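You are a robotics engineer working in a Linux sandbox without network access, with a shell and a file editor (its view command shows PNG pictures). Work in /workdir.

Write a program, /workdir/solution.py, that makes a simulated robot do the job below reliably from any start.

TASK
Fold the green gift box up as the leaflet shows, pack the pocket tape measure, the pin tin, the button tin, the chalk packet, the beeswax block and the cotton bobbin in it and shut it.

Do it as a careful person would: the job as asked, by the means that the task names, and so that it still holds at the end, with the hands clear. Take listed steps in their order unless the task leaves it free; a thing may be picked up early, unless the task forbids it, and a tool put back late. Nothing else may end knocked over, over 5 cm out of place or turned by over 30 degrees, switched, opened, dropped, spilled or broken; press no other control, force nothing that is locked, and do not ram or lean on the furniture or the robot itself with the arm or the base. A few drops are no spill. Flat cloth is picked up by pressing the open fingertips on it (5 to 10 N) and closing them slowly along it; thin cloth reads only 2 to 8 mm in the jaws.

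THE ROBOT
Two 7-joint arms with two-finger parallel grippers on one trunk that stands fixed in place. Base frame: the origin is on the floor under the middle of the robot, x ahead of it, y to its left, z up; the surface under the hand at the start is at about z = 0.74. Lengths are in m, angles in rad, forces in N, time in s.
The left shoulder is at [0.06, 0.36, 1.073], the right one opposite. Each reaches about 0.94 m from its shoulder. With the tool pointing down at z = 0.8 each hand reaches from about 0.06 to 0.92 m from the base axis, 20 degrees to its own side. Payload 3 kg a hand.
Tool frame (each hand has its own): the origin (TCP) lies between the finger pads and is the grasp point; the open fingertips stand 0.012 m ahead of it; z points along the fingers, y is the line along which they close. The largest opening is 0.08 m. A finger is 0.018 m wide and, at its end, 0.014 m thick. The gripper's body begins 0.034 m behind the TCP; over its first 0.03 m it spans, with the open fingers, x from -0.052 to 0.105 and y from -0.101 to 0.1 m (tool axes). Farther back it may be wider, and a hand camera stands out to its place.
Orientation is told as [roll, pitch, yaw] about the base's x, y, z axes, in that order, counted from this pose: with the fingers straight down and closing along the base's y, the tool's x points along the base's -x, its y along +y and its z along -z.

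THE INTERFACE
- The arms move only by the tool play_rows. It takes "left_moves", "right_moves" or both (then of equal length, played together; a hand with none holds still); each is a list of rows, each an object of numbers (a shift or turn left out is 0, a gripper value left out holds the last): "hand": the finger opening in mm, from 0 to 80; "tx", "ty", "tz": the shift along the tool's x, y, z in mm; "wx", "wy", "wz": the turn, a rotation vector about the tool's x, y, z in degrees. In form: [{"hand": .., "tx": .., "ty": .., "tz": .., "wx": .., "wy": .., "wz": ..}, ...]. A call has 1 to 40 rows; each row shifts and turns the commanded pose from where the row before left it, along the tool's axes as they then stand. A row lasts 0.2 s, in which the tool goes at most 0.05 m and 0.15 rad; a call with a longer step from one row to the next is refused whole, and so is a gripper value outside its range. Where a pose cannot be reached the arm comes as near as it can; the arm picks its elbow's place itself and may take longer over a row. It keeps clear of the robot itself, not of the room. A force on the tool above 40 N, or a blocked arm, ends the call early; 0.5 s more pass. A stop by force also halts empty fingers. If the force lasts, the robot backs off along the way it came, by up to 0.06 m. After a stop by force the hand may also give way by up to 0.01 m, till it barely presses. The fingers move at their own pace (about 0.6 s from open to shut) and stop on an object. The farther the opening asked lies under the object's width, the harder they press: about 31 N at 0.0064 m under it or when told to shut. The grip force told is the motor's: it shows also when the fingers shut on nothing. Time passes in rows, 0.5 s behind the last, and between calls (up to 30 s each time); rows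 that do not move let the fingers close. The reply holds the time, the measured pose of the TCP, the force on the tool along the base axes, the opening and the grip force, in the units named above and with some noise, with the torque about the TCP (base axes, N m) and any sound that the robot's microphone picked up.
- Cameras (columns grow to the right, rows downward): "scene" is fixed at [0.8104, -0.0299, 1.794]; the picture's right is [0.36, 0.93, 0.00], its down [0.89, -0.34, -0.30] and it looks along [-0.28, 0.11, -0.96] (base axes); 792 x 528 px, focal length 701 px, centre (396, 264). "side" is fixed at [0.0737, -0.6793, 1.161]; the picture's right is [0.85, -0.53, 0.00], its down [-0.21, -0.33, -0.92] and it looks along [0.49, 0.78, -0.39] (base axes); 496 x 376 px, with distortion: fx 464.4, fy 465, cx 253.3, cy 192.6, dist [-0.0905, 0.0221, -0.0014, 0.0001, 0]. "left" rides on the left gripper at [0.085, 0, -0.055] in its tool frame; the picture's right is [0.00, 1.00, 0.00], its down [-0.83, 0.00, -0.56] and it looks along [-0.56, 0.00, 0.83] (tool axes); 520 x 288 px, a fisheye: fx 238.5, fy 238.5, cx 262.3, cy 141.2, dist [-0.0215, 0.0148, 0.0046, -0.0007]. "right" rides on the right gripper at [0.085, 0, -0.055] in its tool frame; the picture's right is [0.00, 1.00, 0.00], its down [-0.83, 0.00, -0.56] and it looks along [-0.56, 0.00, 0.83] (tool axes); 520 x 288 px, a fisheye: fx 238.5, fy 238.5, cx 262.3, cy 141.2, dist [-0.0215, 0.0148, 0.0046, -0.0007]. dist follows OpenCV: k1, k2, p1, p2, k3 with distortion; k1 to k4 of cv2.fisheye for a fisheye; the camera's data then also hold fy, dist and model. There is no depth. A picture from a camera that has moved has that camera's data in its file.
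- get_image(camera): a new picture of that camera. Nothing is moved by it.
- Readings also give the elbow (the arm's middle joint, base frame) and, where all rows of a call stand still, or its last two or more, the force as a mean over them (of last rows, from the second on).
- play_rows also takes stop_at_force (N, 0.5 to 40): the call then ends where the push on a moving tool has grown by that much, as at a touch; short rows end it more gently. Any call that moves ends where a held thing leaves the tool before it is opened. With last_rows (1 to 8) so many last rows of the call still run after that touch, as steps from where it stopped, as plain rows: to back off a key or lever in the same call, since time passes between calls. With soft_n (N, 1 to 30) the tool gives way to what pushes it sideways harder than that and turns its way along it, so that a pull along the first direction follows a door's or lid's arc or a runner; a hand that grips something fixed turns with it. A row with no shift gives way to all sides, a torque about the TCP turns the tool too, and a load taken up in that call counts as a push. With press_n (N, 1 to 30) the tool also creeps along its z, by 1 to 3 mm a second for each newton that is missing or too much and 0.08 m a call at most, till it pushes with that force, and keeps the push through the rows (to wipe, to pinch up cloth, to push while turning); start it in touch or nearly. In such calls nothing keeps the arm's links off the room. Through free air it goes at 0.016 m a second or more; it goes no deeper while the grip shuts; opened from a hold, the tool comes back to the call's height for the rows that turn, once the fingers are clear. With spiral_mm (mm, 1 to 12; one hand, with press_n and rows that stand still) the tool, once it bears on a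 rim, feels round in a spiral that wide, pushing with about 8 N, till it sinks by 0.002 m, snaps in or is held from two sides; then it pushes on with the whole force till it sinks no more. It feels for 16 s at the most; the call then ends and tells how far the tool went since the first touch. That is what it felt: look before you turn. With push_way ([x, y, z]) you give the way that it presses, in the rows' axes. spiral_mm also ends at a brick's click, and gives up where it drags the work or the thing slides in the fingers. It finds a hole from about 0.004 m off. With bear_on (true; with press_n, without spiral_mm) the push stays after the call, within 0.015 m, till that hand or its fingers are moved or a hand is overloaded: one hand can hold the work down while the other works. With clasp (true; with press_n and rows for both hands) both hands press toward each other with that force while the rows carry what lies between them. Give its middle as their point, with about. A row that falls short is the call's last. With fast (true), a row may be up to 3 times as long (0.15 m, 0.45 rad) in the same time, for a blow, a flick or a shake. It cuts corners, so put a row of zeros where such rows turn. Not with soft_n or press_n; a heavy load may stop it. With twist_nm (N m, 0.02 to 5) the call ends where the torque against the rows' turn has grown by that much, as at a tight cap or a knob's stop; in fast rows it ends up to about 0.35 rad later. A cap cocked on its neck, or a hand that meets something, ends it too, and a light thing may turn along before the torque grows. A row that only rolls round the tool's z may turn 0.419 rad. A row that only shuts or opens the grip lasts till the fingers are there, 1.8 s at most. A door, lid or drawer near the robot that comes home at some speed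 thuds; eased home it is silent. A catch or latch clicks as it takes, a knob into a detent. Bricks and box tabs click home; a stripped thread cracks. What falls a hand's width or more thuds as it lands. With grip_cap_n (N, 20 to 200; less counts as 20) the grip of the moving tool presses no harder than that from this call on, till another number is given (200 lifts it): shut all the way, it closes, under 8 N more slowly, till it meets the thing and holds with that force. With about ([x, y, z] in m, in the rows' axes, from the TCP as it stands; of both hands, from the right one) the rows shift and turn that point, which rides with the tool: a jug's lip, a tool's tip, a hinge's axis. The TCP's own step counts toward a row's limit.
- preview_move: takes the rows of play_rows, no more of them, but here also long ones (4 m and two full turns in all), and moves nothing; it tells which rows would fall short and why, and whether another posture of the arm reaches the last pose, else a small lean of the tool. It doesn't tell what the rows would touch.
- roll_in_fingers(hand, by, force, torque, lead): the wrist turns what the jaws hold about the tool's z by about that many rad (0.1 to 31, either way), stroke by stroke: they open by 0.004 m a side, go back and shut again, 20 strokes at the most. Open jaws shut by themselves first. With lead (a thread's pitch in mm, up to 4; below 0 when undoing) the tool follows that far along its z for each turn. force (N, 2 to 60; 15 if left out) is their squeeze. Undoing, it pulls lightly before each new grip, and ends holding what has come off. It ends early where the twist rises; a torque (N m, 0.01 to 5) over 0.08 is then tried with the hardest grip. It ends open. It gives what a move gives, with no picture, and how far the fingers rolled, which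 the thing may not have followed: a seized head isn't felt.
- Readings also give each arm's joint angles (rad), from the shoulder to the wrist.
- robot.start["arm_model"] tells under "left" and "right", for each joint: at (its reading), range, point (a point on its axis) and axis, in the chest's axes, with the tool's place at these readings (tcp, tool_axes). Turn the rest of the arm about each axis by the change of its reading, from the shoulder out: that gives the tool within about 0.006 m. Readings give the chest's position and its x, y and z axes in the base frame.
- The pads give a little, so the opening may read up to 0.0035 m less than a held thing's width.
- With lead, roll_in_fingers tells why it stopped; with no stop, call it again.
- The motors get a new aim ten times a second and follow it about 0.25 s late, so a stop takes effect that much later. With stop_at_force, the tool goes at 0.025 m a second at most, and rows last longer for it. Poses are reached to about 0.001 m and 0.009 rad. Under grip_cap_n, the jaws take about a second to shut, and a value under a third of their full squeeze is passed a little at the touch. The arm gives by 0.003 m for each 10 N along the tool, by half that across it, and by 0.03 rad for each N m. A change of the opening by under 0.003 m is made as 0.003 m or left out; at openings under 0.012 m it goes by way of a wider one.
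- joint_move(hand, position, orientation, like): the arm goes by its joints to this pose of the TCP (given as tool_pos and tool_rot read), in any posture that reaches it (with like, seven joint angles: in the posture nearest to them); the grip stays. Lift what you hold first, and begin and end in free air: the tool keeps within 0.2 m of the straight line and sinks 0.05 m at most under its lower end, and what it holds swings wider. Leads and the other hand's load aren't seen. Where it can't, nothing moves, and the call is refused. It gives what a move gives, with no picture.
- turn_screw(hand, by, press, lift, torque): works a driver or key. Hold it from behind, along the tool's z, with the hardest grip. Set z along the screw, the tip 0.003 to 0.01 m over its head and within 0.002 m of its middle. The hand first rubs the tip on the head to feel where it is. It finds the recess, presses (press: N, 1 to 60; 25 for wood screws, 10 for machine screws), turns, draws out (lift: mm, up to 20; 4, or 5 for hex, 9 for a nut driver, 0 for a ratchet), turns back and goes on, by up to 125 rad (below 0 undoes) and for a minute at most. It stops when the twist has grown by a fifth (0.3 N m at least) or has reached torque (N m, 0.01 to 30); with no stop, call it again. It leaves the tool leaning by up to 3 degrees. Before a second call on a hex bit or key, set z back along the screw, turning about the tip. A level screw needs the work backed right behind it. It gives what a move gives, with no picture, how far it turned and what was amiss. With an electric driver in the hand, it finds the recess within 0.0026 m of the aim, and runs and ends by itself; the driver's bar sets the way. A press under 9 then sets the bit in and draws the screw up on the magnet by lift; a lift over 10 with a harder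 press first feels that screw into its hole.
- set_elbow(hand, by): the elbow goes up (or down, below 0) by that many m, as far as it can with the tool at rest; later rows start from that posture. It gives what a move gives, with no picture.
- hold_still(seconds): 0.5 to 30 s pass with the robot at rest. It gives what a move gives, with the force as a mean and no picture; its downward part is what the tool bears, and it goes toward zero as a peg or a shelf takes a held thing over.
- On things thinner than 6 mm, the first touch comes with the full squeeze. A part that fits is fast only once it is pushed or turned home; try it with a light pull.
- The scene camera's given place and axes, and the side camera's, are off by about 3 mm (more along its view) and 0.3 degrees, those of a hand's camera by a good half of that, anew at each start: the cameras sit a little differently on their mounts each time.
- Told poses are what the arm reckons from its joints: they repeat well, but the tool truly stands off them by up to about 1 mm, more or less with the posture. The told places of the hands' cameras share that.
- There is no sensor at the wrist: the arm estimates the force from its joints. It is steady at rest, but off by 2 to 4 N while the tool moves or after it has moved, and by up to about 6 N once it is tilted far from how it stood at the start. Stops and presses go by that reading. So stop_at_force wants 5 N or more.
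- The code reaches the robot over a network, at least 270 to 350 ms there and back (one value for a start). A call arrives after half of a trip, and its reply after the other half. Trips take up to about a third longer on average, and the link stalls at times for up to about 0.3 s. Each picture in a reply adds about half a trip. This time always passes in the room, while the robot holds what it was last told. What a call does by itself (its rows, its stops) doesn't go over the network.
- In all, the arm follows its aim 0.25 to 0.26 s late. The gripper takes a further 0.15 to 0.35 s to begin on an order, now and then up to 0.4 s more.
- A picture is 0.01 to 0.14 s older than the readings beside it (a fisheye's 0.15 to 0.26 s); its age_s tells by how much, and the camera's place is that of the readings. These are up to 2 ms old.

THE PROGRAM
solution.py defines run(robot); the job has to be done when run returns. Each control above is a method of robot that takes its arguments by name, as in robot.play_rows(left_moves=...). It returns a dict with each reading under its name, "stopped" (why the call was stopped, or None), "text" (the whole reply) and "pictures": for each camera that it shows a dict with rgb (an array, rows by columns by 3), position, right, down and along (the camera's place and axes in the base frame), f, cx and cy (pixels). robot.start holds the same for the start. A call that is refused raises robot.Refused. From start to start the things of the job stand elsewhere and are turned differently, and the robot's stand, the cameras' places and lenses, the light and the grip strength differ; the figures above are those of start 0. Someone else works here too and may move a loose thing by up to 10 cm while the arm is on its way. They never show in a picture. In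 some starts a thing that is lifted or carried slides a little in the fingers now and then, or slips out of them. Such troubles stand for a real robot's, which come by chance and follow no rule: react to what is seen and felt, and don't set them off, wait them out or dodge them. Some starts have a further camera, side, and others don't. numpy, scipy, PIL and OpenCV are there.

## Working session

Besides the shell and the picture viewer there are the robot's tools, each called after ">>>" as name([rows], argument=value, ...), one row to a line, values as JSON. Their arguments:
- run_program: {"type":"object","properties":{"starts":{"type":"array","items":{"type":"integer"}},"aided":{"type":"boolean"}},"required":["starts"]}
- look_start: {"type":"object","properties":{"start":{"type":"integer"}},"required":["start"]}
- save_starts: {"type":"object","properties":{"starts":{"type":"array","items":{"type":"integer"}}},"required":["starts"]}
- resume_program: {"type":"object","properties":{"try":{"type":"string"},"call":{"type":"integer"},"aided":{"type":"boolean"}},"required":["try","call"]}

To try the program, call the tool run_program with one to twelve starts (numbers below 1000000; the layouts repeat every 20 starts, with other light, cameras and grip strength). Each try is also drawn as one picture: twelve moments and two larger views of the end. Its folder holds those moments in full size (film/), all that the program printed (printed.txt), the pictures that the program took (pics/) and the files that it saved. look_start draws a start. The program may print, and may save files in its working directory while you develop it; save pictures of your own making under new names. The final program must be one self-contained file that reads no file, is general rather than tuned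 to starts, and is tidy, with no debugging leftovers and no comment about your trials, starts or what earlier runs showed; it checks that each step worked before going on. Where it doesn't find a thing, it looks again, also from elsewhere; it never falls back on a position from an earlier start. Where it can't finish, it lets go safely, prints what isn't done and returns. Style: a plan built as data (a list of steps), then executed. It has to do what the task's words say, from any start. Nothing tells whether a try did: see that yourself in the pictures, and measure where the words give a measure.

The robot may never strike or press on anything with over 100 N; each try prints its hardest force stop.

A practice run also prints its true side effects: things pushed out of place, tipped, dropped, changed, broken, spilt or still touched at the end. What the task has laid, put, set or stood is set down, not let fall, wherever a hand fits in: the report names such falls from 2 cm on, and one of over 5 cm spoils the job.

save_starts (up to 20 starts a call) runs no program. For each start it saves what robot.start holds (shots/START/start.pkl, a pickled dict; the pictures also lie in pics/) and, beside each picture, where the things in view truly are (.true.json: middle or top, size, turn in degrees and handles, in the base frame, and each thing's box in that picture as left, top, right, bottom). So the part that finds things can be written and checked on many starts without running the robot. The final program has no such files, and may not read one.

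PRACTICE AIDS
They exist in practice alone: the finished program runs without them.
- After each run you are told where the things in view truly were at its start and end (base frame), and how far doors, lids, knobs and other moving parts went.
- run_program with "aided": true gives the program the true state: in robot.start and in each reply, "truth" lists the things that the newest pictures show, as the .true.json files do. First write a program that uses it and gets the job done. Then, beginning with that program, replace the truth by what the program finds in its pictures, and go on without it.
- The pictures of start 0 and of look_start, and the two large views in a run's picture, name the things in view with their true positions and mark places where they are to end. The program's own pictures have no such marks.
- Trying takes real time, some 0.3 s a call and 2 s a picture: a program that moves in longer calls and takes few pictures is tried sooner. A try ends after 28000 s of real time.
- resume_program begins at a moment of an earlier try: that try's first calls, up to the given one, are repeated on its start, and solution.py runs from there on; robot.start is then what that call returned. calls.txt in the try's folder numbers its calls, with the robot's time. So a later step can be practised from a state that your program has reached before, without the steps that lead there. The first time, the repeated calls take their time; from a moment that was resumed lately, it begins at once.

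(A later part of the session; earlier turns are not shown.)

```bash
cd /workdir; ls; ls dev tmp runs | head -120; cat dev/lib0.py
```

```text
dev
pics
runs
shots
solution.py
start0
tmp
dev:
cam.py
e1.py
e10.py
e11.py
e12.py
e13.py
e14.py
e15.py
e16.py
e17.py
e2.py
e3.py
e4.py
e5.py
e6.py
e7.py
e7b.py
e8.py
e9.py
geo.py
kin.py
lib0.py
pre.py

runs:
002_start2
003_start2
004_start2
005_start2
006_start2
007_start2
008_start2
009_start2
010_start2
011_start2
012_start2
013_start2
014_start2
015_start2
016_start2
017_start2
018_start2
019_start2
020_start2
021_start11
022_start11
023_start11

tmp:
a.jpg
a.png
b.jpg
k1.py
k2.py
k3.py
k4.py
m0.jpg
m1.jpg
m2.jpg
m3.jpg
maps.py
mont.py
import numpy as np, cv2, pickle
from scipy.spatial.transform import Rotation as Rot
R0=np.diag([-1.,1.,-1.])
def rpy2R(r): return Rot.from_euler('xyz',r).as_matrix()@R0
def R2rpy(R): return Rot.from_matrix(R@R0).as_euler('xyz')
def ori(roll=0,pitch=0,yaw=0): return rpy2R(np.radians([roll,pitch,yaw]))
class Bot:
    def __init__(s,robot):
        s.r=robot; s.last=robot.start; s.cmd={}
        for h in('left','right'): s.sync(h)
    def meas(s,h): return np.array(s.last[h+'_tool_pos']),rpy2R(s.last[h+'_tool_rot'])
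    def sync(s,h): s.cmd[h]=s.meas(h)
    def row(s,a,b):
        t=a[1].T@(b[0]-a[0])*1000; w=np.degrees(Rot.from_matrix(a[1].T@b[1]).as_rotvec())
        return dict(zip(('tx','ty','tz','wx','wy','wz'),map(float,[*t,*w])))
    def line(s,a,b,v=0.04,w=0.13,n=None):
        rv=Rot.from_matrix(a[1].T@b[1]).as_rotvec()
        n=n or max(1,int(np.ceil(max(np.linalg.norm(b[0]-a[0])/v,np.linalg.norm(rv)/w))))
        return [(a[0]+(b[0]-a[0])*k/n,a[1]@Rot.from_rotvec(rv*k/n).as_matrix()) for k in range(1,n+1)]
    def play(s,paths,grip={},**kw):
        n=max(len(p) for p in paths.values())
        for i in range(0,n,40):
            args={}
            for h,p in paths.items():
                p=(list(p)+[p[-1]]*(n-len(p)))[i:i+40]; rows=[]
                for q in p:
                    r=s.row(s.cmd[h],q); s.cmd[h]=q[:2]
                    if len(q)>2: r['hand']=float(q[2])
                    rows.append(r)
                if h in grip and i==0: rows[0]['hand']=grip[h]
                args[h+'_moves']=rows
            s.last=s.r.play_rows(**args,**kw)
            if s.last['stopped']:
                for h in paths: s.sync(h)
                break
        return s.last
    def go(s,h,p,R=None,grip=None,v=0.04,w=0.13,**kw):
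        R=s.cmd[h][1] if R is None else R
        return s.play({h:s.line(s.cmd[h],(np.array(p,float),R),v,w)},{} if grip is None else {h:grip},**kw)
    def pic(s,c):
        r=s.r.get_image(camera=c); s.picr=r; return r['pictures'][c]
def Rz(a): return Rot.from_euler('z',a,degrees=True).as_matrix()
class Box:
    def __init__(s,c,yaw): s.c=np.array([c[0],c[1],0.74]); s.R=Rz(yaw)
    def P(s,x,y,z): return s.c+s.R@np.array([x,y,z])/1000
    def O(s,*a): return s.R@ori(*a)
    def inv(s,p): return s.R.T@(np.array(p)-s.c)*1000
    def tip(s,x,y,z,R,off=(0,0,12)):
        R=s.R@R
        return (s.P(x,y,z)-R@np.array(off)/1000,R)
SH={'left side':'LS','right side':'RS','left front ear':'LFE','right front ear':'RFE','left back ear':'LBE','right back ear':'RBE','front wall':'FW','wall top':'WT','inner wall':'IW','back wall':'BW','lid':'LID','left lid wing':'LW','right lid wing':'RW','lid flap':'FL'}
def tr(r):
    o=[]
    for t in r.get('truth') or []:
        n=t['name']
        if n=='green gift box': o.insert(0,f"box{np.round(np.array(t['centre'])*1000).astype(int).tolist()}y{t['yaw']:.0f}t{t['tilt']}")
        elif 'now' in t and abs(t['now'])>0.5: o.append(f"{SH[n[15:]]}={t['now']:.0f}")
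    return ' '.join(o)
def show(b,B,tag,hs=('left','right')):
    r=b.last
    print(tag,*[f"{h[0].upper()}{np.round(B.inv(r[h+'_tool_pos']),1).tolist()}F{np.round(B.R.T@r[h+'_force']).astype(int).tolist()}w{r[h+'_grip_width']*1000:.0f}".replace(' ','') for h in hs],tr(r),(r['stopped'] or '')[:70],*[l for l in r['text'].split('\n') if 'sound' in l or 'click' in l or 'short' in l])
def T(r,n):
    for t in r['truth']:
        if t['name']==('green gift box '+n).strip(): return t
def ang(r,n):
    t=T(r,n); return t['now'] if t else np.nan
def Ry(a): return Rot.from_euler('y',a,degrees=True).as_matrix()
def Rx(a): return Rot.from_euler('x',a,degrees=True).as_matrix()
def Ry(a): return Rot.from_euler('y',a,degrees=True).as_matrix()
def Rx(a): return Rot.from_euler('x',a,degrees=True).as_matrix()
def O(psi,ax=0,ay=0): return Rx(ax)@Ry(ay)@ori(0,0,psi)
def box(b):
    t=T(b.last,''); return Box(t['centre'],t['yaw'])
def edge(a,r=50):
    a=np.radians(a); return r*np.cos(a)+1.5*np.sin(a),1.5+r*np.sin(a)-1.5*np.cos(a)
def path(b,h,poses,v=0.04,w=0.13,**kw):
    o=[]; cur=b.cmd[h]
    for p in poses:
        l=b.line(cur,p,v,w)
        if len(p)>2: l[0]=(*l[0],p[2])
        o+=l; cur=p
    r=b.play({h:o},**kw)
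    if r['stopped'] or 'short' in r['text']:
        print('!!',[l[:170] for l in r['text'].split('\n') if 'short' in l or 'stopped' in l]); b.sync(h)
    return r
def jaws(b,h,w): return b.play({h:[b.cmd[h]]*2},{h:w})
def up(b,h,dz=0.08,v=0.04): return path(b,h,[(b.cmd[h][0]+[0,0,dz],b.cmd[h][1])],v)
def press(b,h,pose,N):
    """pose(z) -> pose; returns z"""
    path(b,h,[pose(7)]); f0=b.last[h+'_force'][2]; z=3-N/3.5
    path(b,h,[pose(z)],v=0.0015)
    z-=(N-(b.last[h+'_force'][2]-f0))/2.6
    path(b,h,[pose(z)],v=0.0015); return z
def clamp(b,B,h,Y,N=24,X=0):
    s=1 if h=='left' else -1; R=O(-90*s,-18*s)
    pose=lambda z:B.tip(X,Y,z,R,(9,0,12))
    path(b,h,[(*pose(120),80)]); press(b,h,pose,N)
def jq(b,h): return np.round(b.last[h+'_joint angles'],1).tolist()
def see(b,cam='scene'):
    b.pic(cam); b.last={**b.last,'truth':b.picr['truth']}
def prelift(b,B,h,psi,hinge,out,L,nm,d=15,r0=-1,N=25,top=33):
    """hinge: point (X,Y) on the crease, out: unit vector toward the flap's edge, L flap length"""
    out=np.array(out,float); R0=O(psi); sg=np.sign(R0[:2,1]@out); ax=np.array([out[1],-out[0],0])
    def pose(d,z,w,ro):
        return B.tip(*(np.array(hinge)-out*d),z,Rot.from_rotvec(ax*np.radians(ro)).as_matrix()@R0,(0,-sg*(w/2+14),12))
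    def log(t=''):
        r=b.last; f=B.R.T@r[h+'_force']; c=T(r,'')
        return f"[{t} a{ang(r,nm):.1f} w{r[h+'_grip_width']*1000:.1f} g{r[h+'_grasp_force']:.0f} F{f[:2]@out:.0f},{f[2]:.0f} b{B.inv(c['centre'])[:2]@out:.0f}]"
    c=w=L+d-14+5
    path(b,h,[(*pose(d,90,w,r0),w),pose(d,7,w,r0)]); f0=b.last[h+'_force'][2]
    path(b,h,[pose(d,-0.5,w,r0)],v=0.0015); o=[log('light')]
    c-=7; jaws(b,h,c); o.append(log())
    z=-0.5-(N-(b.last[h+'_force'][2]-f0))/2.4
    path(b,h,[pose(d,z,w,r0)],v=0.002); o.append(log('press'))
    while b.last[h+'_grasp_force']<7 and c>w-20:
        c-=3; jaws(b,h,c); o.append(log())
    w1=b.last[h+'_grip_width']*1000; d-=(w-w1)/2; w=w1; cur=r0
    for ro in (5,17,top):
        path(b,h,[pose(d,z-min(r,12)/8,w,r) for r in np.linspace(cur,ro,9)[1:]]); o.append(log(ro)); cur=ro
    path(b,h,[pose(d,z,w,r) for r in (28,23,18,13)]); o.append(log('back'))
    jaws(b,h,c+8); path(b,h,[pose(d,12,w,13)],v=0.005); o.append(log('rel')); print(nm,*o)
    up(b,h,0.07)
```

```bash
cd /workdir; cat dev/pre.py; echo ------; cat dev/e17.py; echo ------; cat dev/e13.py; echo -----; cat dev/e11.py
```

```text
def prelift(b,h,psi,hinge,out,L,nm,d=12,N=24,under=4,rolls=(0,4,12,25),back=8,diff=2.7):
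    B=box(b)
    out=np.array(out,float); R0=O(psi); sg=np.sign(R0[:2,1]@out); ax=np.array([out[1],-out[0],0]); w=L+d-14
    def pose(d,z,ro):
        return B.tip(*(np.array(hinge)-out*d),z,Rot.from_rotvec(ax*np.radians(ro)).as_matrix()@R0,(0,-sg*(w/2+14),12))
    def zz():
        p,R=b.meas(h)
        return B.inv(p+R@np.array([0,-sg*(w/2+14),12])/1000)[2],B.inv(p+R@np.array([0,sg*w/2,12])/1000)[2]
    def log(t=''):
        r=b.last; f=B.R.T@r[h+'_force']; zi,zo=zz()
        return f"[{t}e{ang(r,nm)*L/57.3:.1f} o{zo:.1f} i{zi:.1f} w{r[h+'_grip_width']*1000:.1f} g{r[h+'_grasp_force']:.0f} N{f[2]:.0f}]"
    D=w+14; deg=lambda x:-np.degrees(x/D); o=[]
    path(b,h,[(*pose(d-5,20,deg(5)),w),pose(d-5,9,deg(5))]); f0=b.last[h+'_force'][2]
    path(b,h,[pose(d-5,5.7,deg(5)),pose(d+2,5.7,deg(5))],v=0.003); d+=2
    ro=deg(diff); z=-1
    path(b,h,[pose(d,3.5,ro),pose(d,z,ro)],v=0.0015); o.append(log())
    for k in range(2):
        zi,zo=zz(); z-=(N-(b.last[h+'_force'][2]-f0))/3; ro+=deg(diff-(zi-zo))
        path(b,h,[pose(d,z,ro)],v=0.002); o.append(log())
    c=b.last[h+'_grip_width']*1000-under; jaws(b,h,c); o.append(log('set ')); cur=ro
    for r in rolls:
        path(b,h,[pose(d,z-np.clip(x,0,12)/8,x) for x in np.linspace(cur,r,int(abs(r-cur)/1.5)+2)[1:]]); cur=r; o.append(log())
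        if b.last[h+'_grasp_force']<1: break
    path(b,h,[pose(d,z,back)],w=0.06); path(b,h,[pose(d,0,back)],v=0.003); jaws(b,h,w+4); path(b,h,[pose(d,12,back)],v=0.005); print(nm[:7],(N,under,round(ro,1)),*o,'rest',ang(b.last,nm))
------
def run(robot):
    b=Bot(robot); h='left'; B=box(b)
    for u in (3,4.5,6):
        prelift(b,h,-90,(91.5,0),(1,0),50,'right side',under=u,rolls=(0,4,11),back=2)
    prelift(b,h,-90,(91.5,0),(1,0),50,'right side')
    up(b,h); prelift(b,h,-90,(-91.5,0),(-1,0),50,'left side')
    up(b,h); path(b,h,[(B.P(0,0,100),O(0))]); prelift(b,h,0,(0,-138.2),(0,-1),49,'wall top',d=6)
    up(b,h); prelift(b,h,0,(0,284.5),(0,1),41.5,'lid flap')
    path(b,h,[(B.P(0,350,200),O(-90))]); see(b); show(b,B,'end',[])
------
def side(b,B,s):
    h,g=('left','right') if s>0 else ('right','left'); nm='right side' if s>0 else 'left side'
    clamp(b,B,g,-155*s); show(b,B,'clamp',[g])
    psi=-90*s   # tool y = s*X (outward)
    def log(t=''):
        r=b.last; f=B.R.T@r[h+'_force']; c=T(r,'')
        return f"[{t} a{ang(r,nm):.1f} w{r[h+'_grip_width']*1000:.1f} g{r[h+'_grasp_force']:.0f} F{f[0]:.0f},{f[2]:.0f} b{np.round(B.inv(c['centre'])[:2]).astype(int).tolist()}{c['yaw']:.0f}]"
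    def pose(d,z,w,ro): return B.tip(s*(91.5-d),40*s,z,O(psi,0,-s*ro),(0,-(w/2+14),12))
    w=52; d=10
    path(b,h,[(*pose(d,120,w,0),w)])
    z=press(b,h,lambda z:pose(d,z,w,0),24); o=[log('p')]; c=w-3
    while b.last[h+'_grasp_force']<6 and c>30:
        c-=3; b.play({h:[pose(d,z,c+1,0)]*2},{h:c}); o.append(log())
    w=b.last[h+'_grip_width']*1000
    for ro in (17,33):
        path(b,h,[pose(d,z,w,r) for r in np.arange(ro-16,ro+1,2)]); o.append(log(ro))
        if b.last[h+'_grasp_force']<5 and ro<30:
            c-=3; jaws(b,h,c); o.append(log())
    path(b,h,[pose(d,z,w,r) for r in (28,23,18,13)]); o.append(log('back'))
    b.play({h:[pose(d,z,w+6,13)]*2},{h:c+9}); 
    path(b,h,[pose(d,12,w+6,13)],v=0.005); o.append(log('rel')); print(*o)
    W=60; R=O(psi,-20*s)
    def sweep(a,extra=0):
        ex,ez=edge(a); pre=np.interp(a,[40,80],[2.5,0])-extra
        if a<90: x,z=ex-pre,max(5,ez-np.interp(a,[17,40],[9,12]))
        else: x,z=edge(a,np.interp(a,[90,120],[38,40]))
        return B.tip(s*(91.5+x),-30*s,z,R,(9,W/2,12))
    p=sweep(17,8); path(b,h,[(b.cmd[h][0]+[0,0,0.02],b.cmd[h][1],W),(p[0]+[0,0,0.03],p[1]),p]); o=[log('pre')]
    cur=17; path(b,h,[sweep(17)],v=0.003); o.append(log(17))
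    for t in (30,45,65,90,120,135,147):
        path(b,h,[sweep(a) for a in np.linspace(cur,t,int((t-cur)/4)+2)[1:]]); cur=t; o.append(log(t))
    path(b,h,[sweep(a) for a in range(140,89,-10)]+[sweep(80,6)]); o.append(log('back'))
    print(*o,jq(b,h),jq(b,g))
    up(b,h,0.12); up(b,g,0.012,0.003); up(b,g,0.11); show(b,B,'done',[])
def run(robot):
    b=Bot(robot); b.pic('scene'); b.last={**b.last,'truth':b.picr['truth']}
    B=box(b); h='left'
    pose=lambda z:B.tip(0,30,z,O(0))
    path(b,h,[(*pose(100),80)]); z=press(b,h,pose,12)
    B=Box([0.52,0.17],0); path(b,h,[pose(z)],v=0.01,w=0.04); up(b,h,0.012,0.003); up(b,h,0.15); show(b,B,'dragged',[])
    path(b,h,[(B.P(0,250,200),O(-90))]); b.pic('scene'); b.last={**b.last,'truth':b.picr['truth']}
    print([t['name'][15:] for t in b.last['truth']])
    side(b,box(b),1)
    side(b,box(b),-1)
    b.pic('side')
-----
def run(robot):
    b=Bot(robot)
    t=T(b.last,''); B=Box(t['centre'],t['yaw'])
    b.go('left',B.P(-50,0,200),B.O(0,0,-90))
    RH=Rx(-20)@ori(0,0,0)
    b.go('left',*B.tip(50,60,100,RH,(0,14,12)),grip=0)
    b.go('left',*B.tip(50,60,8,RH,(0,14,12)))
    b.go('left',*B.tip(50,60,-8,RH,(0,14,12)),v=0.001); show(b,B,'hold',['left'])
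    h='right'
    def pose(t,rr=42):
        lam=np.interp(t,[60,105],[45,0]); a=np.radians(t)
        return B.tip(-91.5-rr*np.cos(a)-1.5*np.sin(a),-40,1.5+rr*np.sin(a)-1.5*np.cos(a),Ry(-lam)@ori(0,0,180),(9,0,12))
    b.go(h,B.P(-150,-250,250),B.O(0,0,90),grip=0)
    b.go(h,B.P(-200,-100,150),B.O(0,0,179))
    p,R=pose(21); b.go(h,p+B.R@[-0.03,0,0.05],R); b.go(h,p+B.R@[-0.02,0,0.0],R)
    f0=np.array(b.last[h+'_force']); show(b,B,'pre')
    def log(t):
        r=b.last; f=B.R.T@(r[h+'_force']-f0); a=ang(r,'left side'); ar=np.radians(a)
        return f"[t{t} a{a:.1f} Ft{-(f[0]*np.sin(ar)+f[2]*np.cos(ar)):.1f} Fr{-(f[0]*np.cos(ar)-f[2]*np.sin(ar)):.1f}{' STOP' if r['stopped'] else ''}{' SHORT' if 'short' in r['text'] else ''}]"
    b.go(h,*pose(21),v=0.003); print(log(21)); cur=21
    for t in (30,40,50,60,70,55,35,70,80,90,75,60,45,90,110,95,80,60,110,130,110,90,70,130,150,130,110,85):
        b.play({h:[pose(x) for x in np.linspace(cur,t,int(abs(t-cur)/3)+2)[1:]]+[pose(t)]*2}); cur=t
        print(log(t),end='')
        if b.last['stopped'] or 'short' in b.last['text']: print(b.last['text'][-300:]); break
    show(b,B,'\nend'); b.pic('side')
```

View /workdir/start0/pics/000_scene.png

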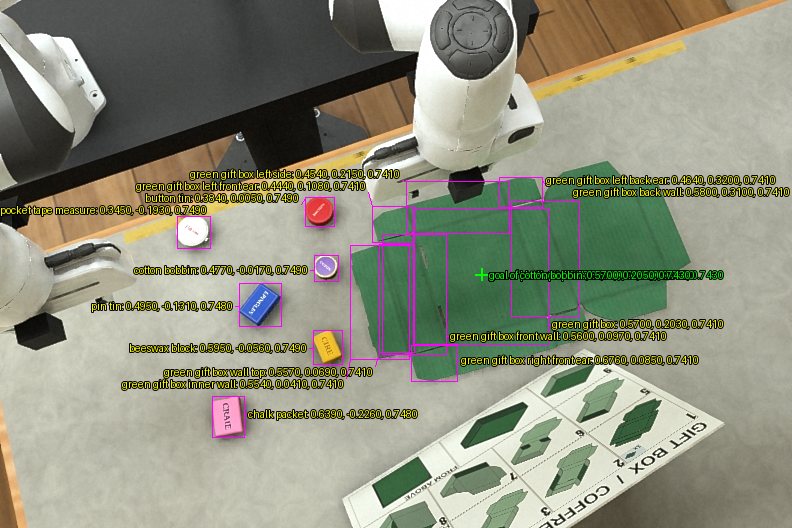

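```bash
cd /workdir; grep -l -E "push_way|clasp|press_n" dev/*.py; for i in 2 3 4 5 6; do echo "--- e$i"; cat dev/e$i.py | cut -c1-220; done | head -150
```

```text
dev/e3.py
dev/e4.py
--- e2
def run(robot):
    b=Bot(robot)
    h='left'
    p0=np.array([0.50,0.55,0.80])
    b.go(h,[0.5,0.55,0.95],ori(),grip=0)
    b.go(h,p0)
    for ro,pi,g in [(0,0,0),(0,10,0),(0,-10,0),(0,20,0),(0,-20,0),(0,30,0),(0,-30,0),(0,45,0),(0,60,0),(0,70,0),(10,0,0),(-10,0,0),(20,0,0),(-20,0,0),(30,0,0),(0,0,80),(10,0,80),(20,0,80)]:
        R=ori(ro,pi,0)
        b.go(h,p0+[0,0,0.0],R,grip=g)
        f0=robot.hold_still(seconds=0.5)[h+'_force']
        r=b.go(h,p0-[0,0,0.06],R,v=0.002,stop_at_force=6)
        st=r['stopped']; a=r[h+'_tool_pos']; fa=r[h+'_force']
        r=robot.hold_still(seconds=0.6); b.last=r
        print((ro,pi,g),'stop',st,a,fa,'| rest',r[h+'_tool_pos'],np.round(np.array(r[h+'_force'])-f0,1),r[h+'_wrist_torque'],np.round(np.degrees(r[h+'_tool_rot']),1))
        b.sync(h)
        r=b.go(h,p0,R); print('     back',np.round((np.array(r[h+'_tool_pos'])-p0)*1000,1)); b.sync(h)
    b.go(h,[0.5,0.1,1.0],ori(0,0,0),grip=0)
    b.go('right',[0.5,-0.3,1.0],ori(0,0,0))
    b.go('right',[0.5,-0.12,0.96],ori(0,-56,90))
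    b.pic('right'); b.pic('side')
    b.go(h,[0.5,0.1,1.0],ori(0,0,90),grip=0)
    b.pic('right'); b.pic('side')
--- e3
def run(robot):
    b=Bot(robot)
    RL=ori(0,-2,0)
    B=Box([0.576,0.108],1.0)
    b.go('left',*B.tip(-160,20,150,RL),grip=0)
    b.go('left',*B.tip(-160,20,10,RL))
    b.go('left',*B.tip(-160,20,-3,RL),v=0.002,stop_at_force=5); show(b,B,'table')
    z0=B.inv(b.last['left_tool_pos'])[2]-12
    b.go('right',[0.6,-0.2,0.95],ori(0,0,90),grip=0)
    RH=ori(20,0,0)@Rz(-170)
    b.go('right',*B.tip(55,-10,100,RH))
    b.go('right',*B.tip(55,-10,10,RH))
    b.go('right',*B.tip(55,-10,4,RH),v=0.002)
    b.play({'right':[b.cmd['right']]*8},press_n=25,bear_on=True); show(b,B,'pressed')
    b.go('left',*B.tip(-153,20,z0,RL));  show(b,B,'near')
    for x in range(-150,-138):
        b.go('left',*B.tip(x,20,z0,RL));  show(b,B,f'x{x}')
        if b.last['left_force'][0]<-11: break
    r=-91.5-9-x
    for a in (1,2,3,4,6,10,15,20,30):
        t=np.radians(a)
        b.go('left',*B.tip(-91.5-r*np.cos(t)-9,20,z0+r*np.sin(t)*(1 if a<11 else 0.7),RL),v=0.002);  show(b,B,f'a{a}',['left'])
    for x in (-130,-120,-110,-100):
        b.go('left',*B.tip(x,20,20,RL),v=0.004);  show(b,B,f'x{x}',['left'])
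    b.pic('side')
    b.go('left',*B.tip(-160,20,20,RL),v=0.01);  show(b,B,f'released',['left'])
    b.last=robot.hold_still(seconds=5); show(b,B,'5s')
--- e4
def ang(r,n):
    for t in r['truth']:
        if t['name']=='green gift box '+n: return t
def run(robot):
    b=Bot(robot)
    B=Box([0.576,0.108],1.0)
    RL=ori()
    b.go('left',*B.tip(-160,20,150,RL),grip=0)
    b.go('left',*B.tip(-160,20,4,RL))
    b.go('left',*B.tip(-160,20,-3,RL),v=0.001,stop_at_force=5)
    z0=B.inv(b.last['left_tool_pos'])[2]-12; print('z0',z0)
    b.go('right',[0.6,-0.2,0.95],ori(0,0,90),grip=0)
    RH=ori(20,0,0)@Rz(-170)
    b.go('right',*B.tip(65,-10,100,RH))
    b.go('right',*B.tip(65,-10,10,RH))
    b.go('right',*B.tip(65,-10,4,RH),v=0.002)
    b.play({'right':[b.cmd['right']]*8},press_n=22,bear_on=True); show(b,B,'pressed')
    for (F,tilt,yaw,step,inw) in [(5,0,0,1,0.1),(8,0,0,3,0.3),(8,3,0,1,0.1),(8,0,45,1,0.1),(8,-10,0,1,0.1),(15,0,0,1,0.1)]:
        RL=ori(0,tilt,0)@Rz(yaw)
        b.sync('left')
        t=ang(b.last,'left side'); e=B.inv(t['pivot'])[0]-50
        half=9 if yaw==0 else 16.3
        zz=z0+abs(np.sin(np.radians(tilt)))*9
        b.go('left',*B.tip(e-half-6,20,8,RL))
        b.go('left',*B.tip(e-half-2,20,zz,RL),v=0.003)
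        f0=np.array(b.last['left_force'])
        for x in np.arange(e-half+1,e-half+12,1.0):
            b.go('left',*B.tip(x,20,zz,RL))
            if b.last['left_force'][0]-f0[0]<-F: break
        o=[]
        for k in range(3):
            hs=np.arange(k*4+step,k*4+4.01,step) if step<3 else [k*4+4]
            b.play({'left':[B.tip(x+inw*h+h*h/100,20,zz+h,RL) for h in hs]})
            r=b.last; p=B.inv(r['left_tool_pos']); f=np.array(r['left_force'])-f0
            o.append(f"x{p[0]+half-e:.1f} z{p[2]-12:.1f} F{f[0]:.0f},{f[2]:.1f} a{ang(r,'left side')['now']:.1f}")
        print((F,tilt,yaw,step,inw),f'e{e:.1f} x{x+half-e:.0f}',' | '.join(o))
        if ang(r,'left side')['now']>10: break
    x=x+inw*12+1.44
    for xx in (e+5,e+15,e+25,e+35,e+42):
        b.go('left',*B.tip(xx,20,14,RL),v=0.004);  show(b,B,f'x{xx:.0f}',['left'])
    b.pic('side')
    b.go('left',*B.tip(-160,20,14,RL),v=0.01);  show(b,B,f'released',['left'])
    b.last=robot.hold_still(seconds=5); show(b,B,'5s')
--- e5
def run(robot):
    b=Bot(robot); h='left'
    B=Box([0.576,0.108],1.0)
    RL=ori()
    b.go(h,*B.tip(-150,400,150,RL),grip=0)
    b.go(h,*B.tip(-150,400,4,RL))
    b.go(h,*B.tip(-150,400,-3,RL),v=0.001); show(b,B,'table',[h])
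    b.go(h,*B.tip(-150,380,-3,RL),v=0.002); show(b,B,'drag',[h])
    b.go(h,*B.tip(-150,380,40,RL))
    b.go(h,*B.tip(0,50,8,RL))
    b.go(h,*B.tip(0,50,-3,RL),v=0.001); show(b,B,'card',[h])
    b.go(h,*B.tip(0,60,-3,RL),v=0.002); show(b,B,'drag',[h])
    b.go(h,*B.tip(0,50,-3,RL),v=0.002); show(b,B,'drag',[h])
    b.go(h,*B.tip(0,50,60,RL),grip=66)
    t=T(b.last,''); B=Box(t['centre'],t['yaw'])
    RL=ori(0,0,-90)   # tool y -> +X
    def pose(xi,z,w,roll):
        R=Ry(roll)@RL
        return B.tip(xi,0,z,R,(0,w/2+14,12))
    b.go(h,*pose(-66,30,66,0)); b.go(h,*pose(-66,6,66,-1))
    b.go(h,*pose(-66,-4,66,-1),v=0.001); show(b,B,'press',[h])
    for w in (63,60,57):
        b.play({h:[b.cmd[h]]*2},{h:w}); show(b,B,f'w{w} g{b.last[h+"_grasp_force"]}',[h])
    xi=-66-4.5
    for ro in (3,6,10,15,20,25,30,35):
        if ro in(10,20,30): 
            w-=3; xi-=1.5
        b.go(h,*pose(xi,-4,w,ro),w=0.03,grip=w); show(b,B,f'ro{ro} g{b.last[h+"_grasp_force"]} {b.last[h+"_wrist_torque"]}',[h])
    b.pic('side')
    b.play({h:[b.cmd[h]]*2},{h:80}); show(b,B,'open',[h])
    b.go(h,*B.tip(-100,0,80,RL))
    b.last=robot.hold_still(seconds=5); show(b,B,'5s',[h])
--- e6
def run(robot):
    b=Bot(robot); h='left'
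    RL=ori(0,0,-90)   # tool y -> +X
    def pose(xi,z,w,roll,pitch=0,yaw=0):
        R=Ry(roll)@Rz(yaw)@Rx(pitch)@RL
        return B.tip(xi,0,z,R,(-9,w/2+14,12))
    def log():
        r=b.last; f=B.R.T@r[h+'_force']
        return f"{ang(r,'left side'):.1f}(w{r[h+'_grip_width']*1000:.1f} g{r[h+'_grasp_force']:.0f} N{f[2]:.0f})"
    b.pic('scene'); b.last={**b.last,'truth':b.picr['truth']}
    for mode in ('plain','walk'):
        t=T(b.last,''); B=Box(t['centre'],t['yaw'])
        w=72; xi=-62
        yaw=0 if mode=='plain' else -12
        b.go(h,*pose(xi,40,w,0,0,yaw),grip=w); b.go(h,*pose(xi,6,w,-2,0,yaw))
        b.go(h,*pose(xi,-6,w,-2,0,yaw),v=0.001); o=[mode,log()]
        for w in range(69,45,-3):
            b.play({h:[b.cmd[h]]*2},{h:w}); o.append(log())
            if b.last[h+'_grasp_force']>12: break
        xi-=(72-w)/2
        print(*o); o=[]
```

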